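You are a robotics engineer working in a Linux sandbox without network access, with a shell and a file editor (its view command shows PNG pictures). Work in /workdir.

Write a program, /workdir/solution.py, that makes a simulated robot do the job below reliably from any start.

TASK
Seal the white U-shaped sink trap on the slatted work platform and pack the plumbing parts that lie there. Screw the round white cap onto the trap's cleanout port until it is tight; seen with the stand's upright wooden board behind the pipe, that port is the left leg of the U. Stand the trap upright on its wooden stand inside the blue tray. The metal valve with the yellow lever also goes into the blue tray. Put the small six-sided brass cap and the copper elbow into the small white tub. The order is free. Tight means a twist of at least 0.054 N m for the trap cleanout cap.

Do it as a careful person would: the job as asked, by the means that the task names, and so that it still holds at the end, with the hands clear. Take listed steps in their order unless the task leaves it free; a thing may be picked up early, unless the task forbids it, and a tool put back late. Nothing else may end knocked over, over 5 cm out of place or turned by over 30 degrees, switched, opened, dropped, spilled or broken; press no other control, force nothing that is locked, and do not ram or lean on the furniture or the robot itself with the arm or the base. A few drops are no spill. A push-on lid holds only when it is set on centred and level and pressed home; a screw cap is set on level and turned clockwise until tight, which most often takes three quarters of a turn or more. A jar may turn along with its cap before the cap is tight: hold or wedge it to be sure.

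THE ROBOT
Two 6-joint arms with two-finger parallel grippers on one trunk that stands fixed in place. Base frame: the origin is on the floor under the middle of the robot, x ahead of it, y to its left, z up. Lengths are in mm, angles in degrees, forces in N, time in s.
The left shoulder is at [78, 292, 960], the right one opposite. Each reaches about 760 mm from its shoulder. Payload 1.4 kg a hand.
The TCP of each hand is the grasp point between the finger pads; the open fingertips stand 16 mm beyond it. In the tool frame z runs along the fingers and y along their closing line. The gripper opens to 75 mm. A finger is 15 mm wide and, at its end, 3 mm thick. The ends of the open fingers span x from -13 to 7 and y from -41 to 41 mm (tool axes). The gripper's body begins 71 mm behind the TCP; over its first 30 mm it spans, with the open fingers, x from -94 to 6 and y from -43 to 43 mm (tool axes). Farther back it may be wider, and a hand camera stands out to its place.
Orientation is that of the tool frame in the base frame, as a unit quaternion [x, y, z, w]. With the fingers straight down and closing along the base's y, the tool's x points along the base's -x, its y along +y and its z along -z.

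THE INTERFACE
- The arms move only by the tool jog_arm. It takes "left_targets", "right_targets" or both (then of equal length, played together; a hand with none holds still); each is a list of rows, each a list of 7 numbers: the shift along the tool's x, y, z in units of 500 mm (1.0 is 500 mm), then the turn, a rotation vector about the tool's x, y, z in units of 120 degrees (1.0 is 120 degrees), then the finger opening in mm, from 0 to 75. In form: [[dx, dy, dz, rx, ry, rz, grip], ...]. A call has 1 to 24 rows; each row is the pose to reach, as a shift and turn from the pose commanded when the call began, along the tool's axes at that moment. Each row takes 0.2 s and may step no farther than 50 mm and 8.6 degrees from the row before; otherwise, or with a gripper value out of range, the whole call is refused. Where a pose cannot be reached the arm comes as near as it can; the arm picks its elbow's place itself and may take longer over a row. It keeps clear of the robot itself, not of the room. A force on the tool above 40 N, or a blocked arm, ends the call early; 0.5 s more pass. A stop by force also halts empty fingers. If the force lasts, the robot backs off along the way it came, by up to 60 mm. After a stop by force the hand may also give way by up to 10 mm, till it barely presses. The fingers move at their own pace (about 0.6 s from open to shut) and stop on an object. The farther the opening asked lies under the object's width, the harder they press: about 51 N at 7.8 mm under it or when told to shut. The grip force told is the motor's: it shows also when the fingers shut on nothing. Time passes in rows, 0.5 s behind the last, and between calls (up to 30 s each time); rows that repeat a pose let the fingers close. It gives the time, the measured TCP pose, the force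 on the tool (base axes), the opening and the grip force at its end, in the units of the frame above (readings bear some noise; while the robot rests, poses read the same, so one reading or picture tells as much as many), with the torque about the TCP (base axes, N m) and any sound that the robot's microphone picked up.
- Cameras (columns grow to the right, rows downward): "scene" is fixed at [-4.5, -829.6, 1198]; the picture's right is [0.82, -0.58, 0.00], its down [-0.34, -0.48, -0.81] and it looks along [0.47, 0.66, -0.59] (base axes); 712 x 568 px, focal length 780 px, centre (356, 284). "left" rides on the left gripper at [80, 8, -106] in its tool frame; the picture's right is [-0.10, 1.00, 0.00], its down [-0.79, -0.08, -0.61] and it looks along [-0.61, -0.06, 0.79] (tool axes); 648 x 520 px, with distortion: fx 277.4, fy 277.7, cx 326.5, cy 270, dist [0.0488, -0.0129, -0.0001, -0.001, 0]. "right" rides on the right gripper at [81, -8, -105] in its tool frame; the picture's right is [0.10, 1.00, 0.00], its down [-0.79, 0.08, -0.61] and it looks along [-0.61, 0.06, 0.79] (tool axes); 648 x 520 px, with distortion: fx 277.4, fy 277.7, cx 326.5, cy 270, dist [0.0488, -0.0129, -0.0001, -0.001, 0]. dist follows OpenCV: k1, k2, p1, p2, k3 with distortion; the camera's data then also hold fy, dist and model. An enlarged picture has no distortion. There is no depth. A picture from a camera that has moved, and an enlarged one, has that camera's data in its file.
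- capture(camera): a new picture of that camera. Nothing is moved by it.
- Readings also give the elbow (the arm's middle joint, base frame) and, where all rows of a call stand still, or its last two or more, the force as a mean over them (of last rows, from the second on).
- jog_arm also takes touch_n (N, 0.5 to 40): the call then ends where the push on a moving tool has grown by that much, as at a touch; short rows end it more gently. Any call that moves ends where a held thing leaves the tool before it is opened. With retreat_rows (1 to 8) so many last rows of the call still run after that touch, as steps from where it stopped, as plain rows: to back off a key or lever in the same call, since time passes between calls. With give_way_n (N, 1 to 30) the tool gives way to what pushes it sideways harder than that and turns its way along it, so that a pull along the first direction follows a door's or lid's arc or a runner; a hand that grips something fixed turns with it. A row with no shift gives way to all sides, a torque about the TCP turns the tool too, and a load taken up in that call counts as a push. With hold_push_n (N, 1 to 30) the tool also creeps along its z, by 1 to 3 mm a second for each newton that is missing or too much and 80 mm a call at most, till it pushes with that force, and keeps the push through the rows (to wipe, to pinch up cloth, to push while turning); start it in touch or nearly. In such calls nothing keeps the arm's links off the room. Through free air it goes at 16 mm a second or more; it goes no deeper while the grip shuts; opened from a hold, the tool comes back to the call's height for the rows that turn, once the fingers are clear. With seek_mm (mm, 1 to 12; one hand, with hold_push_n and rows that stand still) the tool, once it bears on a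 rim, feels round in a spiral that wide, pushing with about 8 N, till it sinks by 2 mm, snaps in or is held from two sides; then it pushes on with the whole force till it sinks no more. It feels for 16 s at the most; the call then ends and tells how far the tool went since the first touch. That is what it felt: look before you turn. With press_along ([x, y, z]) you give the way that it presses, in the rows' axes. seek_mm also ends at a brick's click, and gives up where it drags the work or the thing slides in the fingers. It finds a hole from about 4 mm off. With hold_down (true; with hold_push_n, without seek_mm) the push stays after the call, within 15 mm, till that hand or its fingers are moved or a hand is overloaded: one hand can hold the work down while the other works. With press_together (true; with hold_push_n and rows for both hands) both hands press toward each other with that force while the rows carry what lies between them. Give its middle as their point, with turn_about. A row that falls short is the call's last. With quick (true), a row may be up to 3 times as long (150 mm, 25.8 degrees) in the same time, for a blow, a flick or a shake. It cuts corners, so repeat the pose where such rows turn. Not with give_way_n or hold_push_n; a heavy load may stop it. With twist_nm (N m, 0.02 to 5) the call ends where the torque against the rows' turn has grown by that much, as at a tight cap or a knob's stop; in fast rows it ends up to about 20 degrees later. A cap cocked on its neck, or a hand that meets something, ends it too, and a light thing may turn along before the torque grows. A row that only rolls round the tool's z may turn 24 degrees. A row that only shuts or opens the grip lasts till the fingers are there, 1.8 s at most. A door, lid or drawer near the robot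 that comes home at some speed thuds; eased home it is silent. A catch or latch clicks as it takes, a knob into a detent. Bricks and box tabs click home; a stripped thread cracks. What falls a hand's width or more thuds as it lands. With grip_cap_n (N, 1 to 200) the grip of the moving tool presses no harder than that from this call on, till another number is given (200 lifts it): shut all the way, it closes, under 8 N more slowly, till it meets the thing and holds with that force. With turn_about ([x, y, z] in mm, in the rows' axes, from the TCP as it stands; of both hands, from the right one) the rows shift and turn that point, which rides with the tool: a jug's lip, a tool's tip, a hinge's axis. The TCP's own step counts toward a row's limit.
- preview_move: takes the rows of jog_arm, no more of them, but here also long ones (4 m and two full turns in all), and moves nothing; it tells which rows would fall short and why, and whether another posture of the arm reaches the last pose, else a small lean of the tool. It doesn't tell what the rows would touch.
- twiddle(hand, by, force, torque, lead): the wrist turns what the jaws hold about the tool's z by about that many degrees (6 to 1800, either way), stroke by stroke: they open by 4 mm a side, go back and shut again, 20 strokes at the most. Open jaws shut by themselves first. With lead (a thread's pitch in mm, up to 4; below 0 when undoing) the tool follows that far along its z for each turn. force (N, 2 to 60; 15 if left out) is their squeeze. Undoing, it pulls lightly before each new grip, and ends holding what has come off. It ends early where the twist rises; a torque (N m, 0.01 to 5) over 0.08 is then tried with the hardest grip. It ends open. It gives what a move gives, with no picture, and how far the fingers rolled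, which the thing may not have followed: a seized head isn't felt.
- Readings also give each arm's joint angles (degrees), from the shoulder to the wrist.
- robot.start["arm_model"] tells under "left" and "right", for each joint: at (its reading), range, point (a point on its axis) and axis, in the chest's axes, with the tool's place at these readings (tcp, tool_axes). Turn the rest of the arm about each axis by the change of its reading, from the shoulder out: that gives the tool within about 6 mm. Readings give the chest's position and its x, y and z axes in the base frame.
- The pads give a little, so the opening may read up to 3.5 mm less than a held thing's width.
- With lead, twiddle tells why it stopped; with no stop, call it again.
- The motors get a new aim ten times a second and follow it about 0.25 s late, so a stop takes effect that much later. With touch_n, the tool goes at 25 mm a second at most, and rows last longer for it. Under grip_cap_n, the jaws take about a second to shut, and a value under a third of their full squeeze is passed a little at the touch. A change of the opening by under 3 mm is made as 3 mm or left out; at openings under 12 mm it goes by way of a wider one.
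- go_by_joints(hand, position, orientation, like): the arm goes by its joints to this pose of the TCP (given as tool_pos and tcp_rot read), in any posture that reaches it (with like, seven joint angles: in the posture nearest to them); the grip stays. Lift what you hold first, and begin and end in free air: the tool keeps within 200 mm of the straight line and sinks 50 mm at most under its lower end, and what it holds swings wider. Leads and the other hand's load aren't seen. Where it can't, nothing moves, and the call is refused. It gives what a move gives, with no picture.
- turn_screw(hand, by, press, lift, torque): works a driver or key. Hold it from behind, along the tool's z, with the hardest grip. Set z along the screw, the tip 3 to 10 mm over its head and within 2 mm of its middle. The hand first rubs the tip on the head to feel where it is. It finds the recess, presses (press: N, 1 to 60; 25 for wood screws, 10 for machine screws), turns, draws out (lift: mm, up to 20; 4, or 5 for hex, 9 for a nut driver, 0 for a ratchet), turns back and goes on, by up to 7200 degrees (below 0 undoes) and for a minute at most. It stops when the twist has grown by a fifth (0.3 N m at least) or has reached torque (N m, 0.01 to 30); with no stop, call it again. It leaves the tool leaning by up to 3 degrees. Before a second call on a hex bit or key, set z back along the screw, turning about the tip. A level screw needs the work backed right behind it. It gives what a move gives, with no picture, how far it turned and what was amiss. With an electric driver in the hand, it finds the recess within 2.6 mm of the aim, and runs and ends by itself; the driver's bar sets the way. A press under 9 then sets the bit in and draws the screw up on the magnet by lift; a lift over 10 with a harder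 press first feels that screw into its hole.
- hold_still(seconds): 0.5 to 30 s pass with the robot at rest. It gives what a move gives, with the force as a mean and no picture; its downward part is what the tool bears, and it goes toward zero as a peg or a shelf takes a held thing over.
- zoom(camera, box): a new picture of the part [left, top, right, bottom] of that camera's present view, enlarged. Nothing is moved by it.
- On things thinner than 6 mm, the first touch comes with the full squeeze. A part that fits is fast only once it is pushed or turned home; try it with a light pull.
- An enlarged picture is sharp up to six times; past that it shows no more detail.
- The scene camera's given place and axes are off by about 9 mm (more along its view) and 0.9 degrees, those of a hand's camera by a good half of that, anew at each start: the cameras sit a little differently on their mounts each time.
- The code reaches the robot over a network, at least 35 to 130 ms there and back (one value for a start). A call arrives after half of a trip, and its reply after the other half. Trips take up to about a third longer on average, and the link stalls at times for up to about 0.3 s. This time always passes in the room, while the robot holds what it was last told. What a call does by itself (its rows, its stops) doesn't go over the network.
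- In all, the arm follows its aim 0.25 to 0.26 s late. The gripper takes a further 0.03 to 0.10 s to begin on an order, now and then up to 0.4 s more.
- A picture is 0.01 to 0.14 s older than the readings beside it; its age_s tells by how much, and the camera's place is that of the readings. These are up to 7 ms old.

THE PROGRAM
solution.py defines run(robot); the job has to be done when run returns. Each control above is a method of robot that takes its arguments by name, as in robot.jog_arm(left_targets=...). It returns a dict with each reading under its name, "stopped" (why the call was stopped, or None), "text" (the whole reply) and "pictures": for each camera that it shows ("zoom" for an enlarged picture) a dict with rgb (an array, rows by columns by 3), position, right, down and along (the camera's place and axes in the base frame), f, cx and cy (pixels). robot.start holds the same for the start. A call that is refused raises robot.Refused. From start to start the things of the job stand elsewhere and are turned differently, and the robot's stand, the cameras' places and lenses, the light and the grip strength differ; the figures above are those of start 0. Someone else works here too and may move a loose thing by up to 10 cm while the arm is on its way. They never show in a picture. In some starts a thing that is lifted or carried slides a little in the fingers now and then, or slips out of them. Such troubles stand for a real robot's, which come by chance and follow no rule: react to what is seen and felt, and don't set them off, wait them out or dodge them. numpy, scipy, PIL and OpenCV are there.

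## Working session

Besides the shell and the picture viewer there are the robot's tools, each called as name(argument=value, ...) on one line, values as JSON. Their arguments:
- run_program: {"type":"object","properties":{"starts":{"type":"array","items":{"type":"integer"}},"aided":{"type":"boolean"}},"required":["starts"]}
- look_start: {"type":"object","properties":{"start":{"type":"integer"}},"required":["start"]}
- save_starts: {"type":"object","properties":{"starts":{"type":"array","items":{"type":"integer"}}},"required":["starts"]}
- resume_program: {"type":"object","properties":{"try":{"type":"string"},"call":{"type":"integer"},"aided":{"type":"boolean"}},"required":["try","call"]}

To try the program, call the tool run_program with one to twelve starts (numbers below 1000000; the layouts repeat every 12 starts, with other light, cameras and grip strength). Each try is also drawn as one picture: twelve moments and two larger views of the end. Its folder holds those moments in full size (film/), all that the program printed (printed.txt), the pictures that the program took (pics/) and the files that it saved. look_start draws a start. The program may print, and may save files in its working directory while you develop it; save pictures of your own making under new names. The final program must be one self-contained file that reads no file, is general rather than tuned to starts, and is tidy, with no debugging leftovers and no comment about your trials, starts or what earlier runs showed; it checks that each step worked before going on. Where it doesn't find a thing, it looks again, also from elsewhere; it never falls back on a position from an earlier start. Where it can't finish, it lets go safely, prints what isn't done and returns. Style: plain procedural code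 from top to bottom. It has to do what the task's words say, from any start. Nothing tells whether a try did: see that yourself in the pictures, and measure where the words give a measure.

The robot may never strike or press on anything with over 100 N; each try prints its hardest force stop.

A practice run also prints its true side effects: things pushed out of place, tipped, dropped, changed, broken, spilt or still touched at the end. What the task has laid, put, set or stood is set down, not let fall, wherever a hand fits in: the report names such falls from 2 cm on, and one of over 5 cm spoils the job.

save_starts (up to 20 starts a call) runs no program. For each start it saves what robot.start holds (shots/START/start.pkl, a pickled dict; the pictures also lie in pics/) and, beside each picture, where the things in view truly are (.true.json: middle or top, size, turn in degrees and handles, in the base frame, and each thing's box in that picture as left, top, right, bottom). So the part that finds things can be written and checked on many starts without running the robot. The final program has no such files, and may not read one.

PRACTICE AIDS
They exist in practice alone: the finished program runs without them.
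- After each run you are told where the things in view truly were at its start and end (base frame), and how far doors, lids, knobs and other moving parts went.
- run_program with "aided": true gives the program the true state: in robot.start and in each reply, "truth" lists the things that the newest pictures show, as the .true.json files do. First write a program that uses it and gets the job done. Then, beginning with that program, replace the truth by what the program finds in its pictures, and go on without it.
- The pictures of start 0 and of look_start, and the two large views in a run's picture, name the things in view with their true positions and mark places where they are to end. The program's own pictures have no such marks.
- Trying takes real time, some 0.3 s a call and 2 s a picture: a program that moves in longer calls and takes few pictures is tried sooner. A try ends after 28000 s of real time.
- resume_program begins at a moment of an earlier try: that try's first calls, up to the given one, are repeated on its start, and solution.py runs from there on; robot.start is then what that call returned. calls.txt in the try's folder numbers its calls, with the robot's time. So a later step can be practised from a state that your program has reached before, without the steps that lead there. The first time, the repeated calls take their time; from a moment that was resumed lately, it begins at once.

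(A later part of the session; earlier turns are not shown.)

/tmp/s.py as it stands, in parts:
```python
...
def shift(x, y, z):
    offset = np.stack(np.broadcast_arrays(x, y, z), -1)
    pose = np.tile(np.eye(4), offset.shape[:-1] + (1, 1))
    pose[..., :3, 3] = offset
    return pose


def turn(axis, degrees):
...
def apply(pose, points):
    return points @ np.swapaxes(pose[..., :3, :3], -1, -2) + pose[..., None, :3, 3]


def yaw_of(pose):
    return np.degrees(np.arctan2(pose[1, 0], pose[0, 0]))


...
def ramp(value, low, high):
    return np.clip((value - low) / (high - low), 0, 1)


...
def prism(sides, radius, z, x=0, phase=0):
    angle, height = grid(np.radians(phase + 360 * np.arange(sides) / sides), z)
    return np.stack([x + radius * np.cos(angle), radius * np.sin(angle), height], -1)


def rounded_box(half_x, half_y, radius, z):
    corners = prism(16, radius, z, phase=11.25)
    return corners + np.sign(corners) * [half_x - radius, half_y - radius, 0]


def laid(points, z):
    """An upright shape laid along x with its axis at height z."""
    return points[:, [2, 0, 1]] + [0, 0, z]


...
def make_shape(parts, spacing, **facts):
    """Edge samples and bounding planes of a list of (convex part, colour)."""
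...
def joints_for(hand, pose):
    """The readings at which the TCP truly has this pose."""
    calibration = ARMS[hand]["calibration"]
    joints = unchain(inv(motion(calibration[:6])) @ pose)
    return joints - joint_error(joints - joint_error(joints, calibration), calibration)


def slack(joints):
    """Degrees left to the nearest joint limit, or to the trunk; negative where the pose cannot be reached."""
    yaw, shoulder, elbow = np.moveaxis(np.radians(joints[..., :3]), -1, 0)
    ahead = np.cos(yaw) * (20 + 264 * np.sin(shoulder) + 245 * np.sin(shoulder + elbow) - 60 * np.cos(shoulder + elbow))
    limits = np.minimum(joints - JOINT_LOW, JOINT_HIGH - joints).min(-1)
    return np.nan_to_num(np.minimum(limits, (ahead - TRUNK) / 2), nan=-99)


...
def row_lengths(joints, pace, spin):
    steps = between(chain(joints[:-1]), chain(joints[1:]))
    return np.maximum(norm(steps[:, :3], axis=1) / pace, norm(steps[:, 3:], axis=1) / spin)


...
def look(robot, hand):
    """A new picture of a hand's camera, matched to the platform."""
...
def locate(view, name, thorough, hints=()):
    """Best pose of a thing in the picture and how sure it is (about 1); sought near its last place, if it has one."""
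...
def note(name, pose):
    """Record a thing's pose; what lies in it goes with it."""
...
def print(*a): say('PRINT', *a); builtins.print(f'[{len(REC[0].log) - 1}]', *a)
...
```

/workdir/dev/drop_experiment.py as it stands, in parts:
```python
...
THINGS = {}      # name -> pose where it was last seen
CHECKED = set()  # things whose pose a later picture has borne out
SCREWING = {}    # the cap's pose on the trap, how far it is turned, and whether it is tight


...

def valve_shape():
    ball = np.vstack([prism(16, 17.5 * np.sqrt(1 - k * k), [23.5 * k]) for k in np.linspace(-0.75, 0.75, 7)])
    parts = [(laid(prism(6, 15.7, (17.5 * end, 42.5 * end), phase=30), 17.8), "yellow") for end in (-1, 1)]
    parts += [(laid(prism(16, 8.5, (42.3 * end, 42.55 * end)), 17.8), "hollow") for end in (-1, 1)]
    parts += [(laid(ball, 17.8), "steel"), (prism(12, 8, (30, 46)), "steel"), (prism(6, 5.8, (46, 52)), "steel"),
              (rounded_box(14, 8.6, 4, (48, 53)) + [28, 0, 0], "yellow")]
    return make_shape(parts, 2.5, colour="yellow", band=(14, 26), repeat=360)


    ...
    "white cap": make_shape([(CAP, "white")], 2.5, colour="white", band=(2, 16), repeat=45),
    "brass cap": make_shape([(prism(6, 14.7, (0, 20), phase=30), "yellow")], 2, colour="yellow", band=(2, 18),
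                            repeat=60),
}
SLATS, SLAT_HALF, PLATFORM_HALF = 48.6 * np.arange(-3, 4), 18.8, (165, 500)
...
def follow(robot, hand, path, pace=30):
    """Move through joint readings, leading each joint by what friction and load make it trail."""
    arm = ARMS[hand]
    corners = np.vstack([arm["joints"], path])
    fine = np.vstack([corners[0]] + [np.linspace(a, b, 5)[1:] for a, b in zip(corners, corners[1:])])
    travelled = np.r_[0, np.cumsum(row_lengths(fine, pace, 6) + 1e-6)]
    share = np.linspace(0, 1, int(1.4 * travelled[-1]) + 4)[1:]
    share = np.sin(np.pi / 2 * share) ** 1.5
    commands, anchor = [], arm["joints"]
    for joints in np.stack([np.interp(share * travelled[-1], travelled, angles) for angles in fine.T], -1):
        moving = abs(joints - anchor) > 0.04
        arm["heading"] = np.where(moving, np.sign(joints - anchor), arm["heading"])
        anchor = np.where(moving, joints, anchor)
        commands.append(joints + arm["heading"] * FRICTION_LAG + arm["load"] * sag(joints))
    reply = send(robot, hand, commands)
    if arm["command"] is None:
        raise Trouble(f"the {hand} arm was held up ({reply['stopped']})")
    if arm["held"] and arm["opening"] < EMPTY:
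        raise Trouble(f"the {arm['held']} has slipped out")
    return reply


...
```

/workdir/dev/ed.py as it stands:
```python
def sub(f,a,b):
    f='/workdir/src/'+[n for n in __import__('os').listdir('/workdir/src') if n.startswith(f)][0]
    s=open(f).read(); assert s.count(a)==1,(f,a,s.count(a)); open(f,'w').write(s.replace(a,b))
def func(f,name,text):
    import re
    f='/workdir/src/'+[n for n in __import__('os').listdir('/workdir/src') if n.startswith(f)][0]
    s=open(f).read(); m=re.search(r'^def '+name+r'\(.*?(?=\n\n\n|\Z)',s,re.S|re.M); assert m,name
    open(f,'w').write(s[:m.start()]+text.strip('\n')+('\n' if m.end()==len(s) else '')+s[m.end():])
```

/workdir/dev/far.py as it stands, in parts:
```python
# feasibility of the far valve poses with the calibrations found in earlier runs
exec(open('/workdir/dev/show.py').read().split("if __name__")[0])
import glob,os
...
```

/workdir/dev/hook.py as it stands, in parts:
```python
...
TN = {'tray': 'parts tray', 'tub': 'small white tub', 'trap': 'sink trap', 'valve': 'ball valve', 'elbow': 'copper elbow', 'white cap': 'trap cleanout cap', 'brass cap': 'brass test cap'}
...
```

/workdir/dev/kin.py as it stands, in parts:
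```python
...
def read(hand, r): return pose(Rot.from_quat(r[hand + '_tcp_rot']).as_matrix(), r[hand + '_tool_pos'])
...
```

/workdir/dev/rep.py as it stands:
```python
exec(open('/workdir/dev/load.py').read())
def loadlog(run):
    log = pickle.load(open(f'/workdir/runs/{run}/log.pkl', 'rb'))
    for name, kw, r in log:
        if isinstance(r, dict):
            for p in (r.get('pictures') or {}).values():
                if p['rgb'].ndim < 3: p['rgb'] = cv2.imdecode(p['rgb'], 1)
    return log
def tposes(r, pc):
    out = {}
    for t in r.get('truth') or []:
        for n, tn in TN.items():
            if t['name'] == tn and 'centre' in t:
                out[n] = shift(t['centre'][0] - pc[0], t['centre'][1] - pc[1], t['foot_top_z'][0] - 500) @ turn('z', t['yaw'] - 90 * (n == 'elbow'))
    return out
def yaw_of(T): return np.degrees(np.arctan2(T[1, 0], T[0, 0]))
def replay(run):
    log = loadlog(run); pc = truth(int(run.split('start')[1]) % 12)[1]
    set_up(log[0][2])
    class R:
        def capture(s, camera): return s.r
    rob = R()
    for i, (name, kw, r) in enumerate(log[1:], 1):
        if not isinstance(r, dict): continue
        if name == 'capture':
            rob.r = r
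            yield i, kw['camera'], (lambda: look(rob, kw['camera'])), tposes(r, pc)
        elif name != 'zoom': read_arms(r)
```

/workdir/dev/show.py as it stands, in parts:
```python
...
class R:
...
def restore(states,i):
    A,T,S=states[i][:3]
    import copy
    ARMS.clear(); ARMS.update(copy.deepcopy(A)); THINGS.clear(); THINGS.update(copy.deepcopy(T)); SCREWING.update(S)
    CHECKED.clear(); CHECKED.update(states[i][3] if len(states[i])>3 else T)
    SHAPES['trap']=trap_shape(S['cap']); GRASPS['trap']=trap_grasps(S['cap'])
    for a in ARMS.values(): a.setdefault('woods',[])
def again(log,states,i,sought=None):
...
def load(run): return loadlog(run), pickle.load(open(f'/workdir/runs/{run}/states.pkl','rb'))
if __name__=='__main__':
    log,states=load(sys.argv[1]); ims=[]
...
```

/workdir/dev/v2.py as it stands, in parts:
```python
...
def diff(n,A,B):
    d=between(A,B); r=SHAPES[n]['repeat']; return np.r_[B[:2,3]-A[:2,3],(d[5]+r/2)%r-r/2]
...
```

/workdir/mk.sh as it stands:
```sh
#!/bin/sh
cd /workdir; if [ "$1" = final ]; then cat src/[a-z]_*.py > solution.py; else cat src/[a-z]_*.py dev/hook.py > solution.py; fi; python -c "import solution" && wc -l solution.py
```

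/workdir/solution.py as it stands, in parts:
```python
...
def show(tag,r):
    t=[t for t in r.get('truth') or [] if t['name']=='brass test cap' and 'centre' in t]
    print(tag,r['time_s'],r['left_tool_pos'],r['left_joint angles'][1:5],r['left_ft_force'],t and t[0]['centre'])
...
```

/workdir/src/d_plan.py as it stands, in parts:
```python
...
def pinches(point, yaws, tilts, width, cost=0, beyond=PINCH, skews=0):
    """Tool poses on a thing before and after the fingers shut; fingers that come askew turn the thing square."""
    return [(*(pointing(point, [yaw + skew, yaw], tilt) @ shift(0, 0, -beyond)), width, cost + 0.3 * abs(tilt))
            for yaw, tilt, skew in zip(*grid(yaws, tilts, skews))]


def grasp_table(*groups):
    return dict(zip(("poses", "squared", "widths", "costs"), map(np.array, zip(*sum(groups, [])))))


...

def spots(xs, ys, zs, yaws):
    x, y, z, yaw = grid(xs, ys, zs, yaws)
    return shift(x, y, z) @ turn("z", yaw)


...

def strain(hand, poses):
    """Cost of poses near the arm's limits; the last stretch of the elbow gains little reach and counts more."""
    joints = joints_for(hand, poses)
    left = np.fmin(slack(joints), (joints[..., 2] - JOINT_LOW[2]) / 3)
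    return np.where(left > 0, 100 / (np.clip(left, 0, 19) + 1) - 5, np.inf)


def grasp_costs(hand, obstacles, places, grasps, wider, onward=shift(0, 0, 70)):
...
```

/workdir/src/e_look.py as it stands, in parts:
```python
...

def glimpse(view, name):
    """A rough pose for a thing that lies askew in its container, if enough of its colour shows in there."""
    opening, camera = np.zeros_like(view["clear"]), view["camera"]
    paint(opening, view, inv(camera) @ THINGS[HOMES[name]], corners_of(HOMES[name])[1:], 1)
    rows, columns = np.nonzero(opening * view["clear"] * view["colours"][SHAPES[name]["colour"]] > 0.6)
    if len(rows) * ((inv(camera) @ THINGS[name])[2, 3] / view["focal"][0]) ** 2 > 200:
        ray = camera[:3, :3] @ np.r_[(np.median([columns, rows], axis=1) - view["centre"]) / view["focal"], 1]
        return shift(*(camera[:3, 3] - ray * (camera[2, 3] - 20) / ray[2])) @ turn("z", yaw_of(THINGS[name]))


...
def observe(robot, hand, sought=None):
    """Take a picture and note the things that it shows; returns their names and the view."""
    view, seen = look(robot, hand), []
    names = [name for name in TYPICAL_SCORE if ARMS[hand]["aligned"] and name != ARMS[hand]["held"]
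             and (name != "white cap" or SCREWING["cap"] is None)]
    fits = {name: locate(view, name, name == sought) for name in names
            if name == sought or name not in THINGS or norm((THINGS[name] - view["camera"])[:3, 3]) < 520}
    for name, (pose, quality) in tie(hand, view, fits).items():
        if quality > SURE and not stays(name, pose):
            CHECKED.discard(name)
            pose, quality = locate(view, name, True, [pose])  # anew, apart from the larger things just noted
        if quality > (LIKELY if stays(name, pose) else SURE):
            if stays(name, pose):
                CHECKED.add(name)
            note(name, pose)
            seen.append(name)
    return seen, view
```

resume_program(try="028_start68", call=58, aided=true)

```text
start 68: the program ran to its end; ended at 152 s after 16 calls; force stops 0; side effects: test cap is still touched; picture: runs/029_start68/film.png
truly, at the start (base frame, mm): sink trap middle [501.0, -59.0, 565.0], turned -76.0 degrees; parts tray top [556.0, -377.0, 503.0], turned 115.0 degrees; brass test cap middle [362.0, 195.0, 510.0], turned -170.0 degrees; small white tub middle [555.0, 302.0, 525.0], turned -110.0 degrees; copper elbow middle [444.0, 212.0, 512.0], turned -148.0 degrees; ball valve middle [583.0, 105.0, 522.0], turned 32.0 degrees; parts tray middle [556.0, -377.0, 530.0], turned 115.0 degrees; trap cleanout cap middle [420.0, 80.0, 509.0], turned 0.0 degrees; work platform middle [503.0, -1.0, 460.0], turned 90.0 degrees; ball valve lever middle [596.0, 113.0, 548.0], turned to 0.0 degrees (shut 90.0, open 0.0)
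truly, at the end (base frame, mm): sink trap middle [501.0, -59.0, 565.0], turned -76.0 degrees; parts tray top [556.0, -377.0, 503.0], turned 115.0 degrees; brass test cap middle [529.0, 280.0, 522.0], turned -110.0 degrees; small white tub middle [543.0, 301.0, 525.0], turned -116.0 degrees; copper elbow middle [546.0, 319.0, 516.0], turned -99.0 degrees; ball valve middle [583.0, 105.0, 522.0], turned 32.0 degrees; parts tray middle [556.0, -377.0, 530.0], turned 115.0 degrees; ball valve lever middle [596.0, 113.0, 548.0], turned to 0.0 degrees (shut 90.0, open 0.0); trap cleanout cap middle [420.0, 80.0, 509.0], turned 0.0 degrees; work platform middle [503.0, -1.0, 460.0], turned 90.0 degrees; work platform far legs middle [505.0, 600.0, 240.0], turned to -0.0 degrees (shut 0.0, open 104.0)
truly, parts that move: ball valve lever turns from 90 (shut) to 0 (open) degrees: 0 at the start, 0 to 0 on the way, 0 at the end; work platform far legs turns from 0 (shut) to 104 (open) degrees: -0 at the start, -0 to -0 on the way, -0 at the end
start 130.1 [539.7, 279.6, 543.0] [99.1, 0.0, 35.9, 45.5] [-4.4, 0.4, 3.4] [537.0, 280.0, 535.0]
same 131.6 [538.6, 279.9, 525.3] [106.4, 0.0, 24.8, 49.8] [4.7, -0.4, -2.3] [553.0, 279.0, 529.0]
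  still 132.4 [538.9, 279.9, 523.1] [106.8, 0.0, 24.4, 49.6] [4.5, -0.5, -2.9] [531.0, 279.0, 517.0]
  still 133.1 [537.3, 280.0, 522.4] [106.8, 0.0, 24.7, 49.6] [2.8, -0.8, -2.5] [530.0, 279.0, 517.0]
  up 135.3 [526.7, 279.3, 526.5] [100.8, 0.0, 36.7, 44.3] [-3.3, 0.3, -1.9] [524.0, 279.0, 518.0]
slow 138.8 [544.2, 280.0, 529.4] [105.8, 0.0, 24.8, 49.5] [1.2, -0.1, 1.5] [538.0, 279.0, 524.0]
  still 139.5 [542.5, 280.1, 528.3] [105.8, 0.0, 25.2, 49.3] [2.7, -0.5, -1.5] [536.0, 279.0, 522.0]
  still 140.3 [542.5, 280.1, 528.2] [105.8, 0.0, 25.2, 49.3] [4.0, -1.0, -0.1] [536.0, 279.0, 522.0]
  up 142.4 [530.8, 278.7, 530.3] [100.7, 0.0, 35.9, 44.9] [-0.5, 0.7, -1.7] [527.0, 279.0, 522.0]
same 143.9 [530.8, 279.9, 519.8] [107.0, 0.0, 25.0, 50.3] [-1.7, 0.7, 0.5] [547.0, 279.0, 526.0]
  still 144.7 [535.4, 280.0, 520.6] [106.9, 0.0, 24.8, 49.6] [3.7, 0.4, -3.0] [527.0, 279.0, 515.0]
  still 145.4 [535.3, 280.0, 520.6] [106.9, 0.0, 24.8, 49.6] [5.6, 0.9, -2.7] [527.0, 279.0, 515.0]
  up 147.6 [529.0, 279.1, 528.7] [101.3, 0.0, 34.9, 45.6] [-3.6, 0.2, -0.6] [525.0, 280.0, 521.0]
fast 148.5 [535.1, 280.0, 523.6] [105.4, 0.0, 27.3, 48.7] [1.5, 0.2, -0.1] [546.0, 279.0, 525.0]
  still 149.2 [536.5, 280.0, 522.9] [105.4, 0.0, 27.5, 48.1] [5.1, 0.1, -3.4] [531.0, 279.0, 516.0]
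  still 150.0 [536.5, 280.0, 522.9] [105.4, 0.0, 27.5, 48.1] [5.3, 0.2, -3.0] [531.0, 279.0, 516.0]
  up 152.1 [532.2, 279.3, 530.3] [100.5, 0.0, 36.1, 44.4] [-1.0, 0.5, -2.0] [529.0, 280.0, 522.0]
```

```bash
cd /workdir; cp -r src dev/src_v4; python - <<'E'
exec(open('dev/ed.py').read())
sub('c','''    travelled = np.r_[0, np.cumsum(row_lengths(fine, pace, 6) + 1e-6)]
''','''    unfolding = abs(np.diff(fine[:, 2])) * ramp(fine[1:, 2], 55, 35)  # done fast, it swings a stretched arm
    travelled = np.r_[0, np.cumsum(np.maximum(row_lengths(fine, pace, 6), 12 * unfolding / pace) + 1e-6)]
''')
func('d','strain','''
def strain(hand, poses):
    """Cost of poses near the arm's limits; a stretched arm gains little reach and is less exact."""
    joints = joints_for(hand, poses)
    left = np.fmin(slack(joints), (joints[..., 2] - JOINT_LOW[2]) / 3)
    return np.where(left > 0, 100 / (np.clip(left, 0, 19) + 1) - 5 + 45 * ramp(joints[..., 2], 40, 17), np.inf)
''')
# postures
func('a','valve_shape','''
def valve_shape(roll=0):
    """The valve with its lever up, or rolled over till the lever rests on the ground."""
    ball = np.vstack([prism(16, 17.5 * np.sqrt(1 - k * k), [23.5 * k]) for k in np.linspace(-0.75, 0.75, 7)])
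    parts = [(laid(prism(6, 15.7, (17.5 * end, 42.5 * end), phase=30), 17.8), "yellow") for end in (-1, 1)]
    parts += [(laid(prism(16, 8.5, (42.3 * end, 42.55 * end)), 17.8), "hollow") for end in (-1, 1)]
    parts += [(laid(ball, 17.8), "steel"), (prism(12, 8, (30, 46)), "steel"), (prism(6, 5.8, (46, 52)), "steel"),
              (rounded_box(14, 8.6, 4, (48, 53)) + [28, 0, 0], "yellow")]
    rolled = shift(0, 0, 17.8) @ turn("x", roll) @ shift(0, 0, -17.8)
    parts = [(apply(rolled, corners), colour) for corners, colour in parts]
    return make_shape(parts, 2.5, colour="yellow", band=(14, 26), repeat=360)


def brass_shape(lying=False):
    if lying:
        return make_shape([(laid(prism(6, 14.7, (-10, 10), phase=30), 13), "yellow")], 2, colour="yellow",
                          band=(8, 18), repeat=180)
    return make_shape([(prism(6, 14.7, (0, 20), phase=30), "yellow")], 2, colour="yellow", band=(2, 18), repeat=60)
''')
sub('a','''    "brass cap": make_shape([(prism(6, 14.7, (0, 20), phase=30), "yellow")], 2, colour="yellow", band=(2, 18),
                            repeat=60),
''','''    "brass cap": brass_shape(),
''')
sub('a','''CHECKED = set()  # things whose pose a later picture has borne out
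''','''CHECKED = set()  # things whose pose a later picture has borne out
UPSET = set()    # things that were gripped but not set down, and so may have fallen over
''')
sub('c','''    CHECKED.clear()
''','''    CHECKED.clear()
    UPSET.clear()
''')
sub('d','''def spots(xs''','''def tipped_postures():
    """The shapes and grasps of things that have fallen over."""
    by_end = grasp_table(pinches((-33, 0, 17), (0, 180), TILTS, 29, 15),
                         pinches((-33, 0, 17), (0, 180), TILTS, 29, 150, skews=(-18, 18)))
    by_ends_or_sides = grasp_table(pinches((0, 0, 15), (90, 270), (-15,) + TILTS, 21),
                                   pinches((0, 0, 14), (0, 180), (-15,) + TILTS, 28, 15))
    return {"valve": [(valve_shape(roll), by_end) for roll in (-105, 105)],
            "brass cap": [(brass_shape(lying=True), by_ends_or_sides)]}


POSTURES = {name: [(SHAPES[name], GRASPS[name])] + tipped for name, tipped in tipped_postures().items()}


def spots(xs''')
sub('e','''def glimpse(view, name):''','''def choose_posture(view, name):
    """Give a thing the shape and the grasps of the posture that the picture shows."""
    present, matches = (SHAPES[name], GRASPS[name]), []
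    for posture in POSTURES[name]:
        SHAPES[name], GRASPS[name] = posture
        pose, quality = locate(view, name, True)
        matches.append((quality + 0.1 * (posture[0] is present[0]), posture, pose))
    quality, posture, pose = max(matches, key=lambda match: match[0])
    SHAPES[name], GRASPS[name] = posture if quality > SURE else present
    if SHAPES[name] is not present[0]:
        note(name, pose)


def glimpse(view, name):''')
sub('e','''    fits = {name: locate(view, name, name == sought) for name in names
            if name == sought or name not in THINGS or norm((THINGS[name] - view["camera"])[:3, 3]) < 520}
''','''    names = [name for name in names
             if name == sought or name not in THINGS or norm((THINGS[name] - view["camera"])[:3, 3]) < 520]
    for name in sorted(UPSET.intersection(names, POSTURES)):
        choose_posture(view, name)
    fits = {name: locate(view, name, name == sought) for name in names}
''')
E
./mk.sh; cat > dev/postures.py <<'E'
# postures.py name run...: quality of each posture in each picture, against the true tilt
import sys
args=sys.argv[1:]; sys.argv=['x']
exec(open('/workdir/dev/show.py').read().split("if __name__")[0])
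name=args[0].replace('_',' ')
for spec in args[1:]:
    run,a,b=spec.split(':'); log,states=load(run)
    for i in states:
        if not int(a)<=i<=int(b): continue
        restore(states,i); rob=R(); rob.r=log[i][2]; hand=log[i][1]['camera']
        t=[t for t in log[i][2].get('truth') or [] if t['name']==TN[name] and 'centre' in t]
        if not t or ARMS[hand]['held']==name or name not in THINGS or not ARMS[hand]['aligned']: continue
        SHAPES[name],GRASPS[name]=POSTURES[name][0]; view=look(rob,hand); d=norm((THINGS[name]-view['camera'])[:3,3])
        if d>520: continue
        out=[]
        for SHAPES[name],GRASPS[name] in POSTURES[name]:
            p,q=locate(view,name,True); out.append((q,p))
        if max(q for q,_ in out)>0.6: print(run[:3],run[9:],i,f"d{d:.0f} tilt {t[0].get('tilt',0)} yaw {t[0]['yaw']:.0f}",*[f"| {q:.2f} ({p[0,3]:.0f},{p[1,3]:.0f},{p[2,3]:.1f};{yaw_of(p):.0f})" for q,p in out if p is not None])
E
python dev/postures.py brass_cap 028_start61:0:130 025_start48:55:70 025_start57:50:65 | cut -c1-120
```

```text
1718 solution.py
028 61 8 d452 tilt 0 yaw -178 | 1.06 (-51,188,0.0;3) | 0.99 (-52,185,0.1;83)
028 61 15 d479 tilt 0 yaw -178 | 1.11 (-51,179,0.0;0) | 0.92 (-52,181,0.0;97)
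028 61 17 d368 tilt 0 yaw -178 | 1.01 (-51,181,0.1;1) | 0.77 (-51,182,0.0;28)
028 61 23 d189 tilt 0 yaw -176 | 1.10 (-103,235,0.2;10) | 0.89 (-100,236,0.0;30)
028 61 25 d188 tilt 0 yaw -176 | 1.17 (-103,237,0.0;5) | 0.83 (-102,239,0.0;43)
028 61 38 d325 tilt 90 yaw 72 | 0.87 (-7,280,0.1;9) | 1.05 (-8,280,-0.0;168)
028 61 40 d295 tilt 90 yaw 72 | 0.84 (-8,276,0.1;19) | 1.11 (-8,278,0.0;160)
028 61 44 d196 tilt 90 yaw 72 | 0.60 (-9,278,-0.1;-4) | 1.03 (-9,279,0.3;164)
028 61 46 d195 tilt 90 yaw 72 | 0.75 (-10,281,-0.0;27) | 1.03 (-9,281,-0.0;158)
028 61 49 d364 tilt 90 yaw 72 | 0.86 (-8,278,0.0;-2) | 0.90 (-8,281,-0.0;-5)
028 61 53 d273 tilt 90 yaw 72 | 0.80 (-7,273,0.3;34) | 0.91 (-9,281,-0.1;165)
028 61 74 d178 tilt 90 yaw 72 | 0.74 (-9,281,-0.2;-1) | 1.05 (-9,279,-0.4;-15)
028 61 77 d293 tilt 90 yaw 72 | 0.88 (-8,282,-0.0;-0) | 1.05 (-9,280,0.0;-14)
028 61 82 d189 tilt 90 yaw 72 | 0.79 (-9,271,0.1;3) | 1.08 (-9,273,-0.2;158)
028 61 90 d326 tilt 90 yaw 75 | 0.81 (-12,276,0.0;32) | 1.01 (-11,277,0.0;163)
028 61 94 d172 tilt 90 yaw 75 | 0.80 (-7,273,0.1;16) | 1.12 (-10,274,0.1;165)
028 61 96 d173 tilt 90 yaw 75 | 0.72 (-8,277,0.0;15) | 1.04 (-11,278,-0.3;-17)
028 61 106 d295 tilt 90 yaw 76 | 0.73 (-9,277,0.0;18) | 0.98 (-11,276,-0.0;168)
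028 61 110 d162 tilt 90 yaw 76 | 0.69 (-8,273,0.2;18) | 1.14 (-11,274,-0.2;169)
028 61 120 d295 tilt 90 yaw 76 | 0.75 (-10,279,0.0;18) | 1.00 (-10,278,-0.1;168)
028 61 124 d197 tilt 90 yaw 76 | 0.89 (-8,277,0.1;17) | 0.99 (-10,277,0.0;163)
025 48 59 d285 tilt 90 yaw -138 | 0.79 (-13,81,0.1;49) | 0.89 (-13,81,0.1;128)
025 48 61 d310 tilt 90 yaw -138 | 0.80 (-13,81,0.0;40) | 1.04 (-13,83,0.1;134)
025 48 63 d324 tilt 90 yaw -138 | 0.83 (-12,83,0.1;48) | 1.03 (-14,82,0.1;132)
025 48 70 d229 tilt 90 yaw -138 | 0.65 (-12,84,-0.1;15) | 1.07 (-15,82,0.3;132)
025 57 59 d286 tilt 90 yaw -47 | 0.87 (-102,154,0.1;11) | 1.11 (-102,154,-0.0;45)
025 57 63 d222 tilt 90 yaw -47 | 0.78 (-102,160,-0.0;36) | 0.98 (-102,158,-0.1;44)
```

```bash
cd /workdir; pkill -f p3.py; grep BAD -A1 /tmp/p3a.txt | head; tail -3 /tmp/p3a.txt; wc -l src/*; cat src/f_task.py
```

```text
439 BAD elbow:l146t10 brass:l66t10 valve IMPOSSIBLE white:l11t34 screw128 trap:r182t27 valve IMPOSSIBLE 36s
     {'white cap': (470, 30, 10), 'tray': (577, -273, -58), 'trap': (479, -77, 15), 'tub': (468, 274, 175), 'valve': (680, 52, 28), 'elbow': (523, 144, 8), 'brass cap': (419, 117, 82)} [553 -51]
--
493 BAD elbow:l197t10 brass:l97t10f8 valve IMPOSSIBLE trap:r24t27> white:r9t0 screw115 trap:r180t0 valve IMPOSSIBLE 35s
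     {'white cap': (470, -20, -148), 'tray': (474, -460, 99), 'trap': (593, -161, 146), 'tub': (554, 277, -98), 'valve': (690, 2, -115), 'elbow': (489, 136, -105), 'brass cap': (503, 80, 54)} [ 553 -101]
494 BAD elbow:l263t34 brass:l328t45f30 valve IMPOSSIBLE trap:r37t20> white:r11t34 screw129 trap:r182t0 valve IMPOSSIBLE 37s
     {'white cap': (470, -20, -30), 'tray': (521, -329, -4), 'trap': (546, -130, -8), 'tub': (455, 195, -62), 'valve': (673, 77, -155), 'elbow': (479, 325, 126), 'brass cap': (583, 65, -103)} [ 553 -101]
498  elbow:l225t45f8 brass:l123t27f16 valve:l149t50> valve:r62t40 white:r6t20 screw158 trap:r19t10 33s
499  elbow:l170t10 brass:l89t10f8 valve:l147t34> valve:r74t45 trap:r37t27> white:r46t34 screw117 trap:r18t0 33s
500  elbow:l219t27f8 brass:l98t40f8 valve:l136t15> valve:r63t34 white:r5t10 screw117 trap:r21t20 38s
  321 src/a_geometry.py
  349 src/b_vision.py
  129 src/c_arm.py
  251 src/d_plan.py
  165 src/e_look.py
  445 src/f_task.py
 1660 total


# ---------------------------------------------------------------- handling

WEIGHTS = {"trap": 3.5, "valve": 2.5}
HIGH = 200  # height of the TCP at which the empty hand clears everything


def within_limits(joints):
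    return np.clip(joints, JOINT_LOW, JOINT_HIGH)


def rest_joints(hand):
    return np.array([30 * SIDE[hand], 10, 130, 40, 0, 0.0])


def park(robot, hand):
    if abs(ARMS[hand]["joints"] - rest_joints(hand)).max() > 5:
        cross(robot, hand, true_pose(rest_joints(hand), ARMS[hand]["calibration"]))


def moving_points(hand):
    """Points on the hand and under what it holds, in the tool's axes."""
    arm = ARMS[hand]
    points = hand_points(round(arm["opening"]))
    if arm["held"]:
        points = np.vstack([points, apply(arm["hold"], footprint(arm["held"]) - [0, 0, FLOOR + 2])])
    return points


def cross(robot, hand, pose):
    """Rise, cross over and come down to a pose; a load goes no higher than the things on the way demand."""
    arm, now = ARMS[hand], tool_pose(hand)
    obstacles, points = obstacle_map(THINGS, arm["held"]), moving_points(hand)
    lowest = min(now[2, 3], pose[2, 3]) if arm["held"] or norm(between(now, pose)[:3]) < 80 else HIGH
    for level in np.arange(lowest, 340, 15):
        up, down = (within_limits(joints_for(hand, straight(end, shift(0, 0, max(level - end[2, 3], 0)) @ end)))
                    for end in (now, pose))
        way = np.linspace(up[-1], down[-1], 40)
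        poses = shift(0, 0, -12) @ true_pose(way, arm["calibration"])
        if np.isfinite(way).all() and clearance(obstacles, poses, points).min() > 15:
            for path in (up, way, np.vstack([down[::-1], within_limits(joints_for(hand, pose))])):
                if abs(path[-1] - arm["joints"]).max() > 2:
                    follow(robot, hand, path)
            return
    raise Trouble(f"the {hand} arm finds no free way")


def travel(robot, hand, pose):
    for other in SIDE.keys() - {hand}:
        park(robot, other)
    cross(robot, hand, pose)


def viewpoint(hand, point):
    """A pose from which the hand's camera looks down on a point."""
    base = ARMS[hand]["calibration"][:2]
    x, y = point - base
    return (shift(*base, HIGH) @ turn("z", np.degrees(np.arctan2(y, x)))
            @ pointing((np.clip(np.hypot(x, y) - 60, 230, 420), 0, 0), 0))


def outlooks(robot, hand, name):
    """Poses from which a hand may look at a thing, each after its merit; a load stays level and over the platform."""
    arm, now, obstacles = ARMS[hand], tool_pose(hand), obstacle_map(THINGS, ARMS[hand]["held"])
    around = np.arange(-250, 251, 50)
    places = spots(THINGS[name][0, 3] + around, THINGS[name][1, 3] + around, [0], range(0, 360, 30))
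    stances = pointing((0, 0, HIGH), 0, [-15, 0, 20])
    if arm["held"]:
        places = places[(abs(places[:, :2, 3]) < np.subtract(PLATFORM_HALF, 40)).all(1)]
        stances = shift(-now[0, 3], -now[1, 3], [15, 60]) @ now
    poses = (places[:, None] @ stances).reshape(-1, 4, 4)
    poses = poses[slack(joints_for(hand, poses)) > 4]
    poses = poses[clearance(obstacles, shift(0, 0, -12) @ poses, moving_points(hand)) > 15]
    view, cameras = make_view(robot.start["pictures"][hand]), poses @ arm["mount"]
    mask_hand(hand, view)
    in_view = sample(cv2.blur(view["clear"], (31, 31), borderType=cv2.BORDER_CONSTANT),
                     project(view, inv(cameras) @ THINGS[name], SHAPES[name]["points"][::5])).mean(1)
    lines = np.repeat([shift(0, 0, 15) @ THINGS[name]], len(poses), 0)
    lines[:, :, 2] = (cameras - lines)[:, :, 3]
    gaps = clearance(obstacle_map(THINGS, name), lines, np.outer(np.linspace(0, 0.7, 60), [0, 0, 1]))
    effort = abs(joints_for(hand, poses) - arm["joints"]).max(1) - abs(arm["joints"] - rest_joints(hand)).max()
    merits = in_view + np.minimum(gaps, 20) / 40 - norm(lines[:, :, 2], axis=1) / 1000 - effort / 900
    return [(merit, hand, pose, camera[:3, 3]) for merit, pose, camera in zip(merits, poses, cameras)]


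def look_at(robot, name):
    """Whether a thing shows near its last place from one of three sides; a laden hand does the looking itself."""
    hands = [hand for hand, arm in ARMS.items() if arm["held"]] or SIDE
    options, rough = [option for hand in hands for option in outlooks(robot, hand, name)], None
    for _ in range(3):
        if options:
            _, hand, pose, eye = max(options, key=lambda option: option[0])
            travel(robot, hand, pose)
            seen, view = observe(robot, hand, name)
            if name in seen:
                return True
            if name != "trap" and is_packed(name) and rough is None:
                rough = glimpse(view, name)
            options = [option for option in options if norm(option[3] - eye) > 110]
    if rough is not None:
        note(name, rough)
        CHECKED.add(name)
    return rough is not None


def first_look(robot, hand):
    """Find the platform with an arm's camera."""
    set_grip(robot, hand, 75)
    for x, y, tilt in ((410, 250, 8), (380, 300, 0), (430, 330, 12), (350, 220, 5)):
        jump(robot, hand, unchain(inv(arm_base(hand)) @ pointing((x, y * SIDE[hand], 860), 0, tilt)))
        if look(robot, hand)["aligned"]:
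            return
    raise Trouble(f"the {hand} camera does not find the platform")


def search(robot, name):
    """Look over the whole platform till a thing is found; till then its last place stays an obstacle."""
    for x, y in zip(*grid((0, 110, -110), (0, 200, -200, 380, -380))):
        hand = min(SIDE, key=lambda hand: norm([x, y] - ARMS[hand]["calibration"][:2]))
        travel(robot, hand, viewpoint(hand, np.array([x, y])))
        last = THINGS.pop(name, None)
        if name in observe(robot, hand)[0]:
            return
        if last is not None:
            THINGS[name] = last
    raise Trouble(f"the {name} is not found")


def check(robot, *names):
    """Make sure of the places of things that have not been seen since they were last handled."""
    for name in names:
        if name not in CHECKED and not (name in THINGS and look_at(robot, name)):
            search(robot, name)


def single_grasp(step):
    return dict(poses=step["grasp"][None], widths=np.array([step["width"]]))


def take(robot, step):
    """Come down on a thing, looking again on the way, and shut the fingers on it."""
    name, hand, grasp, arm = step["name"], step["hand"], step["grasp"], ARMS[step["hand"]]

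    def cost():
        obstacles = obstacle_map(THINGS, name)
        return grasp_costs(hand, obstacles, THINGS[name][None], single_grasp(step), OPEN_TO_TAKE).item()

    set_grip(robot, hand, step["width"] + OPEN_TO_TAKE)
    bearable = max(cost() + 60, 120)
    for _ in range(3):
        expected = THINGS[name] @ grasp
        travel(robot, hand, shift(0, 0, 55) @ expected)
        if name not in observe(robot, hand, name)[0]:
            raise Trouble(f"the {name} is not where it was")
        if cost() >= bearable:
            raise Trouble(f"the {name} has to be taken another way")
        if norm(between(expected, THINGS[name] @ grasp)) < 15:
            break
    move(robot, hand, shift(0, 0, 35) @ THINGS[name] @ grasp, 15)
    move(robot, hand, THINGS[name] @ grasp, 8)
    miss = between(THINGS[name] @ grasp, tool_pose(hand))
    if norm(miss[:3]) > 7:
        raise Trouble(f"the hand does not get down to the {name}")
    set_grip(robot, hand, 0)
    if not -5 < arm["opening"] - step["width"] < 4:
        raise Trouble(f"the fingers have not got hold of the {name}")
    step["grasp"] = step["squared"]
    arm.update(held=name, hold=inv(step["grasp"] @ shift(miss[0], 0, miss[2])), load=WEIGHTS.get(name, 0))


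def let_go(robot, hand):
    """Open the fingers a little and lift the hand off what it held."""
    arm = ARMS[hand]
    if arm["load"]:
        arm["load"] = 0
        follow(robot, hand, [arm["joints"]])
    set_grip(robot, hand, arm["opening"] + OPEN_TO_LEAVE + 1)
    CHECKED.difference_update([arm["held"], HOMES.get(arm["held"])])
    arm["held"] = None
    now = tool_pose(hand)
    follow(robot, hand, within_limits(joints_for(hand, straight(now, shift(0, 0, 70) @ now))), 15)


def bring_over(robot, step):
    """Carry the held thing over the best place of its goal, checked in a picture from there; returns the place."""
    name, hand, goal, arm = step["name"], step["hand"], step["goal"], ARMS[step["hand"]]
    anchor, looked, confirmed = goal["anchor"], False, False
    above = shift(0, 0, 70 if anchor in HOMES.values() else 25)
    for _ in range(6):
        places = THINGS.get(anchor, np.eye(4)) @ goal["places"]
        costs = leaving_costs(hand, name, goal, obstacle_map(THINGS, name), single_grasp(step))[:, 0]
        misses = norm(between(tool_pose(hand) @ arm["hold"], above @ places), axis=1)
        best = (costs + np.minimum(misses, 30)).argmin()
        if np.isinf(costs[best]):
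            raise Trouble(f"there is no room to put the {name} down as planned")
        if confirmed and misses[best] < 20:
            return places[best]
        travel(robot, hand, above @ places[best] @ inv(arm["hold"]))
        confirmed = anchor in observe(robot, hand, anchor)[0] + [None] or looked
        looked = not confirmed and look_at(robot, anchor)
        if not confirmed and not looked:
            raise Trouble(f"the {anchor} is not where it was")
    raise Trouble(f"the place for the {name} keeps changing")


def set_down(robot, step):
    """Carry the held thing to its goal and leave it there; a small part that sticks is let go within its container."""
    name, hand, goal, arm = step["name"], step["hand"], step["goal"], ARMS[step["hand"]]
    for highest in (0, 22, 35) if goal["anchor"] and name != "trap" else (0, 0, 0):
        place = bring_over(robot, step)
        target = place @ inv(arm["hold"])
        above = shift(0, 0, tool_pose(hand)[2, 3] - target[2, 3]) @ target
        move(robot, hand, shift(0, 0, -8) @ above, 8)
        for height in (14, -1) if goal["anchor"] else (-1,):
            move(robot, hand, shift(0, 0, height) @ target, 8, free=False)
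        if (tool_pose(hand) @ arm["hold"])[2, 3] < max(place[2, 3] + 12, highest):
            note(name, tool_pose(hand) @ arm["hold"])
            let_go(robot, hand)
            return
        move(robot, hand, above, 10, free=False)
        if goal["anchor"] is None:
            goal["costs"][norm(goal["places"][:, :2, 3] - place[:2, 3], axis=1) < 80] += 200
    raise Trouble(f"the {name} does not go down into its place")


def carry_out(robot, step):
    if np.isinf(step["cost"]):
        raise Trouble(f"no arm can take the {step['name']} to its place")
    GRASPS[step["name"]]["costs"][step["choice"]] += 20  # should this fail, other grasps get their turn
    take(robot, step)
    now = tool_pose(step["hand"])
    move(robot, step["hand"], shift(0, 0, 20) @ now, 8, free=False)
    if step["goal"]["anchor"] == "trap":
        seat_cap(robot, step)
        turn_cap(robot, step["hand"])
    else:
        set_down(robot, step)


# ---------------------------------------------------------------- the cleanout cap

THREAD_TOP, THREAD_TURN = 6, 540  # the thread takes the cap this far over the rim and draws it down in this turn
PRESS = 7                         # keeps the trap from turning along till the twist is well over what is asked


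def cap_height():
    return PORT_Z + THREAD_TOP * max(1 - SCREWING["turned"] / THREAD_TURN, 0)


def cap_on_trap(hand):
    return inv(THINGS["trap"]) @ tool_pose(hand) @ ARMS[hand]["hold"]


def note_cap(hand):
    """Record that the cap in this hand sits on the trap; with no hand, that the port is open."""
    cap = hand and shift(PORT_X, 0, cap_height()) @ turn("z", yaw_of(cap_on_trap(hand)))
    SCREWING["cap"], SHAPES["trap"], GRASPS["trap"] = cap, trap_shape(cap), trap_grasps(cap)
    THINGS.pop("white cap", None)
    if hand is None:
        SCREWING.update(turned=0, tight=False)


def cap_offset(robot, hand):
    """Where the held cap's underside is from the port's mouth in a new picture, in the trap's axes."""
    seen, view = observe(robot, hand)
    if "trap" not in seen:
        raise Trouble("the trap is not seen under the cap")
    tool, arm = tool_pose(hand), ARMS[hand]
    pose, score, _ = fit_thing(dict(view, clear=view["unladen"]), "white cap", tool @ arm["hold"],
                               [2, 0.5, 0.3, 0.2, 0.2, 0.5], (4, 3, 2, 1), tool)
    if score > 0.6:
        arm["hold"] = inv(tool) @ pose
    return cap_on_trap(hand)[:3, 3] - [PORT_X, 0, PORT_Z]


def seat_cap(robot, step):
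    """Lower the cap on to the port, steering by the pictures, till the thread holds it up over the rim."""
    hand, arm, drift = step["hand"], ARMS[step["hand"]], np.zeros(3)
    for _ in range(6):
        place = bring_over(robot, step)
        place = upright(inv(THINGS["trap"]) @ place, PORT_Z)
        for height in (26, 19, 14, 10, -4):
            move(robot, hand, THINGS["trap"] @ shift(*([0, 0, height] - drift)) @ place @ inv(arm["hold"]), 3,
                 free=False)
            offset = cap_offset(robot, hand)
            if 0 < height < 26:
                drift += offset * [0.5, 0.5, 0]
        if offset[2] > THREAD_TOP - 2 and norm(offset[:2]) < 3:
            note_cap(hand)
            return
        move(robot, hand, shift(0, 0, 30) @ tool_pose(hand), 5, free=False)
    raise Trouble("the cap does not catch the thread")


def stroke_room(hand, pose, margin):
    """How many degrees the arm can turn the cap on from this tool pose, keeping a margin to its limits."""
    able = slack(joints_for(hand, about_port(np.arange(0, 226, 5)) @ pose)) > margin
    return 5 * (np.cumprod(able).sum() - 1)


def turn_cap(robot, hand):
    """Press on the held cap and turn it as far as the arm goes, or till the trap turns along with it."""
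    arm = ARMS[hand]
    yaw = yaw_of(tool_pose(hand) @ arm["hold"])

    def tool_on_port():
        return shift(*port_axis(), cap_height()) @ turn("z", yaw) @ inv(arm["hold"])

    room = stroke_room(hand, about_port(10) @ tool_on_port(), 1) + 10
    arm["load"] = -PRESS
    while room >= 20 and not SCREWING["tight"]:
        angle = min(room, 60 if 10 < SCREWING["turned"] < THREAD_TURN - 90 else 20)
        trap, cap = THINGS["trap"], cap_on_trap(hand)
        path = about_port(np.linspace(0, angle, int(angle / 4) + 1)) @ tool_on_port()
        follow(robot, hand, within_limits(joints_for(hand, path)))
        yaw, room = yaw - angle, room - angle
        astray = norm(cap_offset(robot, hand)[:2]) > 7 and SCREWING["turned"] < 100
        gained, along = yaw_of(inv(cap_on_trap(hand)) @ cap), yaw_of(inv(THINGS["trap"]) @ trap)
        SCREWING["turned"] += gained
        SCREWING["tight"] = along > max(10, 2.5 * gained) and SCREWING["turned"] > THREAD_TURN / 2
        if astray or SCREWING["turned"] > 2 * THREAD_TURN:
            note_cap(None)
            raise Trouble("the cap turns without taking the thread")
    note_cap(hand)
    let_go(robot, hand)


def regrip_cap(robot):
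    """Take the cap on the trap by the flats that allow the longest stroke, and turn it on."""
    grasps = [grasp for grasp in GRASPS["trap"]["poses"] if grasp[2, 2] < -0.999]
    hand, grasp = max(((hand, grasp) for hand in SIDE for grasp in grasps),
                      key=lambda choice: stroke_room(choice[0], THINGS["trap"] @ choice[1], 3))
    take(robot, dict(name="trap", hand=hand, grasp=grasp, squared=grasp, width=50))
    ARMS[hand].update(held="white cap", hold=ARMS[hand]["hold"] @ SCREWING["cap"])
    turn_cap(robot, hand)


# ---------------------------------------------------------------- the job

def seal_step(robot):
    """One step toward a tight cap: move the trap within reach, put the cap on, or turn it further."""
    check(robot, "trap")
    if SCREWING["tight"]:
        return True
    awkward = screwing_cost(THINGS["trap"][None])[0]
    if awkward > RELAY_COST:
        step = plan_step("trap", working_places())
        if step["cost"] + RELAY_COST < awkward:
            return carry_out(robot, step)
    if SCREWING["cap"] is None:
        check(robot, "white cap")
        carry_out(robot, plan_step("white cap", port_places()))
    else:
        regrip_cap(robot)


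def pack_step(robot, names, partners):
    """One step toward packing whichever of these things is best packed first."""
    check(robot, *names, HOMES[names[0]])
    partners = [name for name in partners if name in THINGS and not is_packed(name)]
    steps = [plan_step(name, home_places(name, *[other for other in partners if other != name]))
             for name in names if not is_packed(name)]
    if not steps:
        return True
    carry_out(robot, min(steps, key=lambda step: step["cost"]))


def recover(robot):
    """Free both hands: a cap on its thread stays there, anything else that is held is set down on the platform."""
    for hand, arm in ARMS.items():
        name = arm["held"]
        if name:
            set_grip(robot, hand, 0)
        if name == "white cap" and SCREWING["cap"] is not None:
            note_cap(hand)
            let_go(robot, hand)
        elif name and arm["opening"] > EMPTY:
            arm["load"] = WEIGHTS.get(name, 0)
            move(robot, hand, shift(0, 0, 25) @ tool_pose(hand), 8, free=False)
            set_down(robot, dict(name=name, hand=hand, grasp=inv(arm["hold"]), width=round(arm["opening"]),
                                 goal=platform_places(name)))
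        elif name:
            THINGS[name] = upright(tool_pose(hand) @ arm["hold"], 0)
            arm.update(held=None, load=0)
        if arm["grip"] == 0:
            let_go(robot, hand)
    return True


def attempt(robot, step, *arguments):
    try:
        return step(robot, *arguments)
    except (Trouble, ValueError, robot.Refused) as trouble:
        print("Trouble:", trouble)
        CHECKED.clear()


def work(robot, tries, step, *arguments):
    """Repeat a step till it finds its job done; returns whether it did."""
    return any(attempt(robot, recover) and attempt(robot, step, *arguments) for _ in range(tries))


def survey(robot):
    """Calibrate both arms and find all things."""
    for hand in ("right", "left"):
        if not ARMS[hand]["aligned"]:
            first_look(robot, hand)
            for y in (330, 80):
                cross(robot, hand, viewpoint(hand, np.array([0, y * SIDE[hand]])) @ shift(0, 0, -50))
                observe(robot, hand)
            park(robot, hand)
    check(robot, *TYPICAL_SCORE)
    return True


def withdraw(robot):
    """Clear the hands; what could not be put anywhere else is lowered where it hangs."""
    for hand, arm in ARMS.items():
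        if arm["held"]:
            now = tool_pose(hand)
            lowered = shift(0, 0, -(now @ arm["hold"])[2, 3]) @ now
            attempt(robot, follow, hand, within_limits(joints_for(hand, straight(now, lowered))), 8)
            let_go(robot, hand)
        park(robot, hand)
    return True


def run(robot):
    set_up(robot.start)
    note_cap(None)
    work(robot, 2, survey)
    small = "elbow", "brass cap"
    jobs = {"small parts into the tub": (10, pack_step, small, small),
            "valve into the tray": (7, pack_step, ["valve"], ["trap"]),
            "cap tight on the trap": (16, seal_step),
            "trap into the tray": (7, pack_step, ["trap"], ["valve"])}
    undone = list(jobs)
    for _ in range(2):
        if all(arm["aligned"] for arm in ARMS.values()):
            undone = [job for job, steps in jobs.items() if not work(robot, *steps)]
            CHECKED.clear()
    if not work(robot, 3, withdraw):
        attempt(robot, withdraw)
    print("Not done: " + "; ".join(undone) if undone else "All done.")
```

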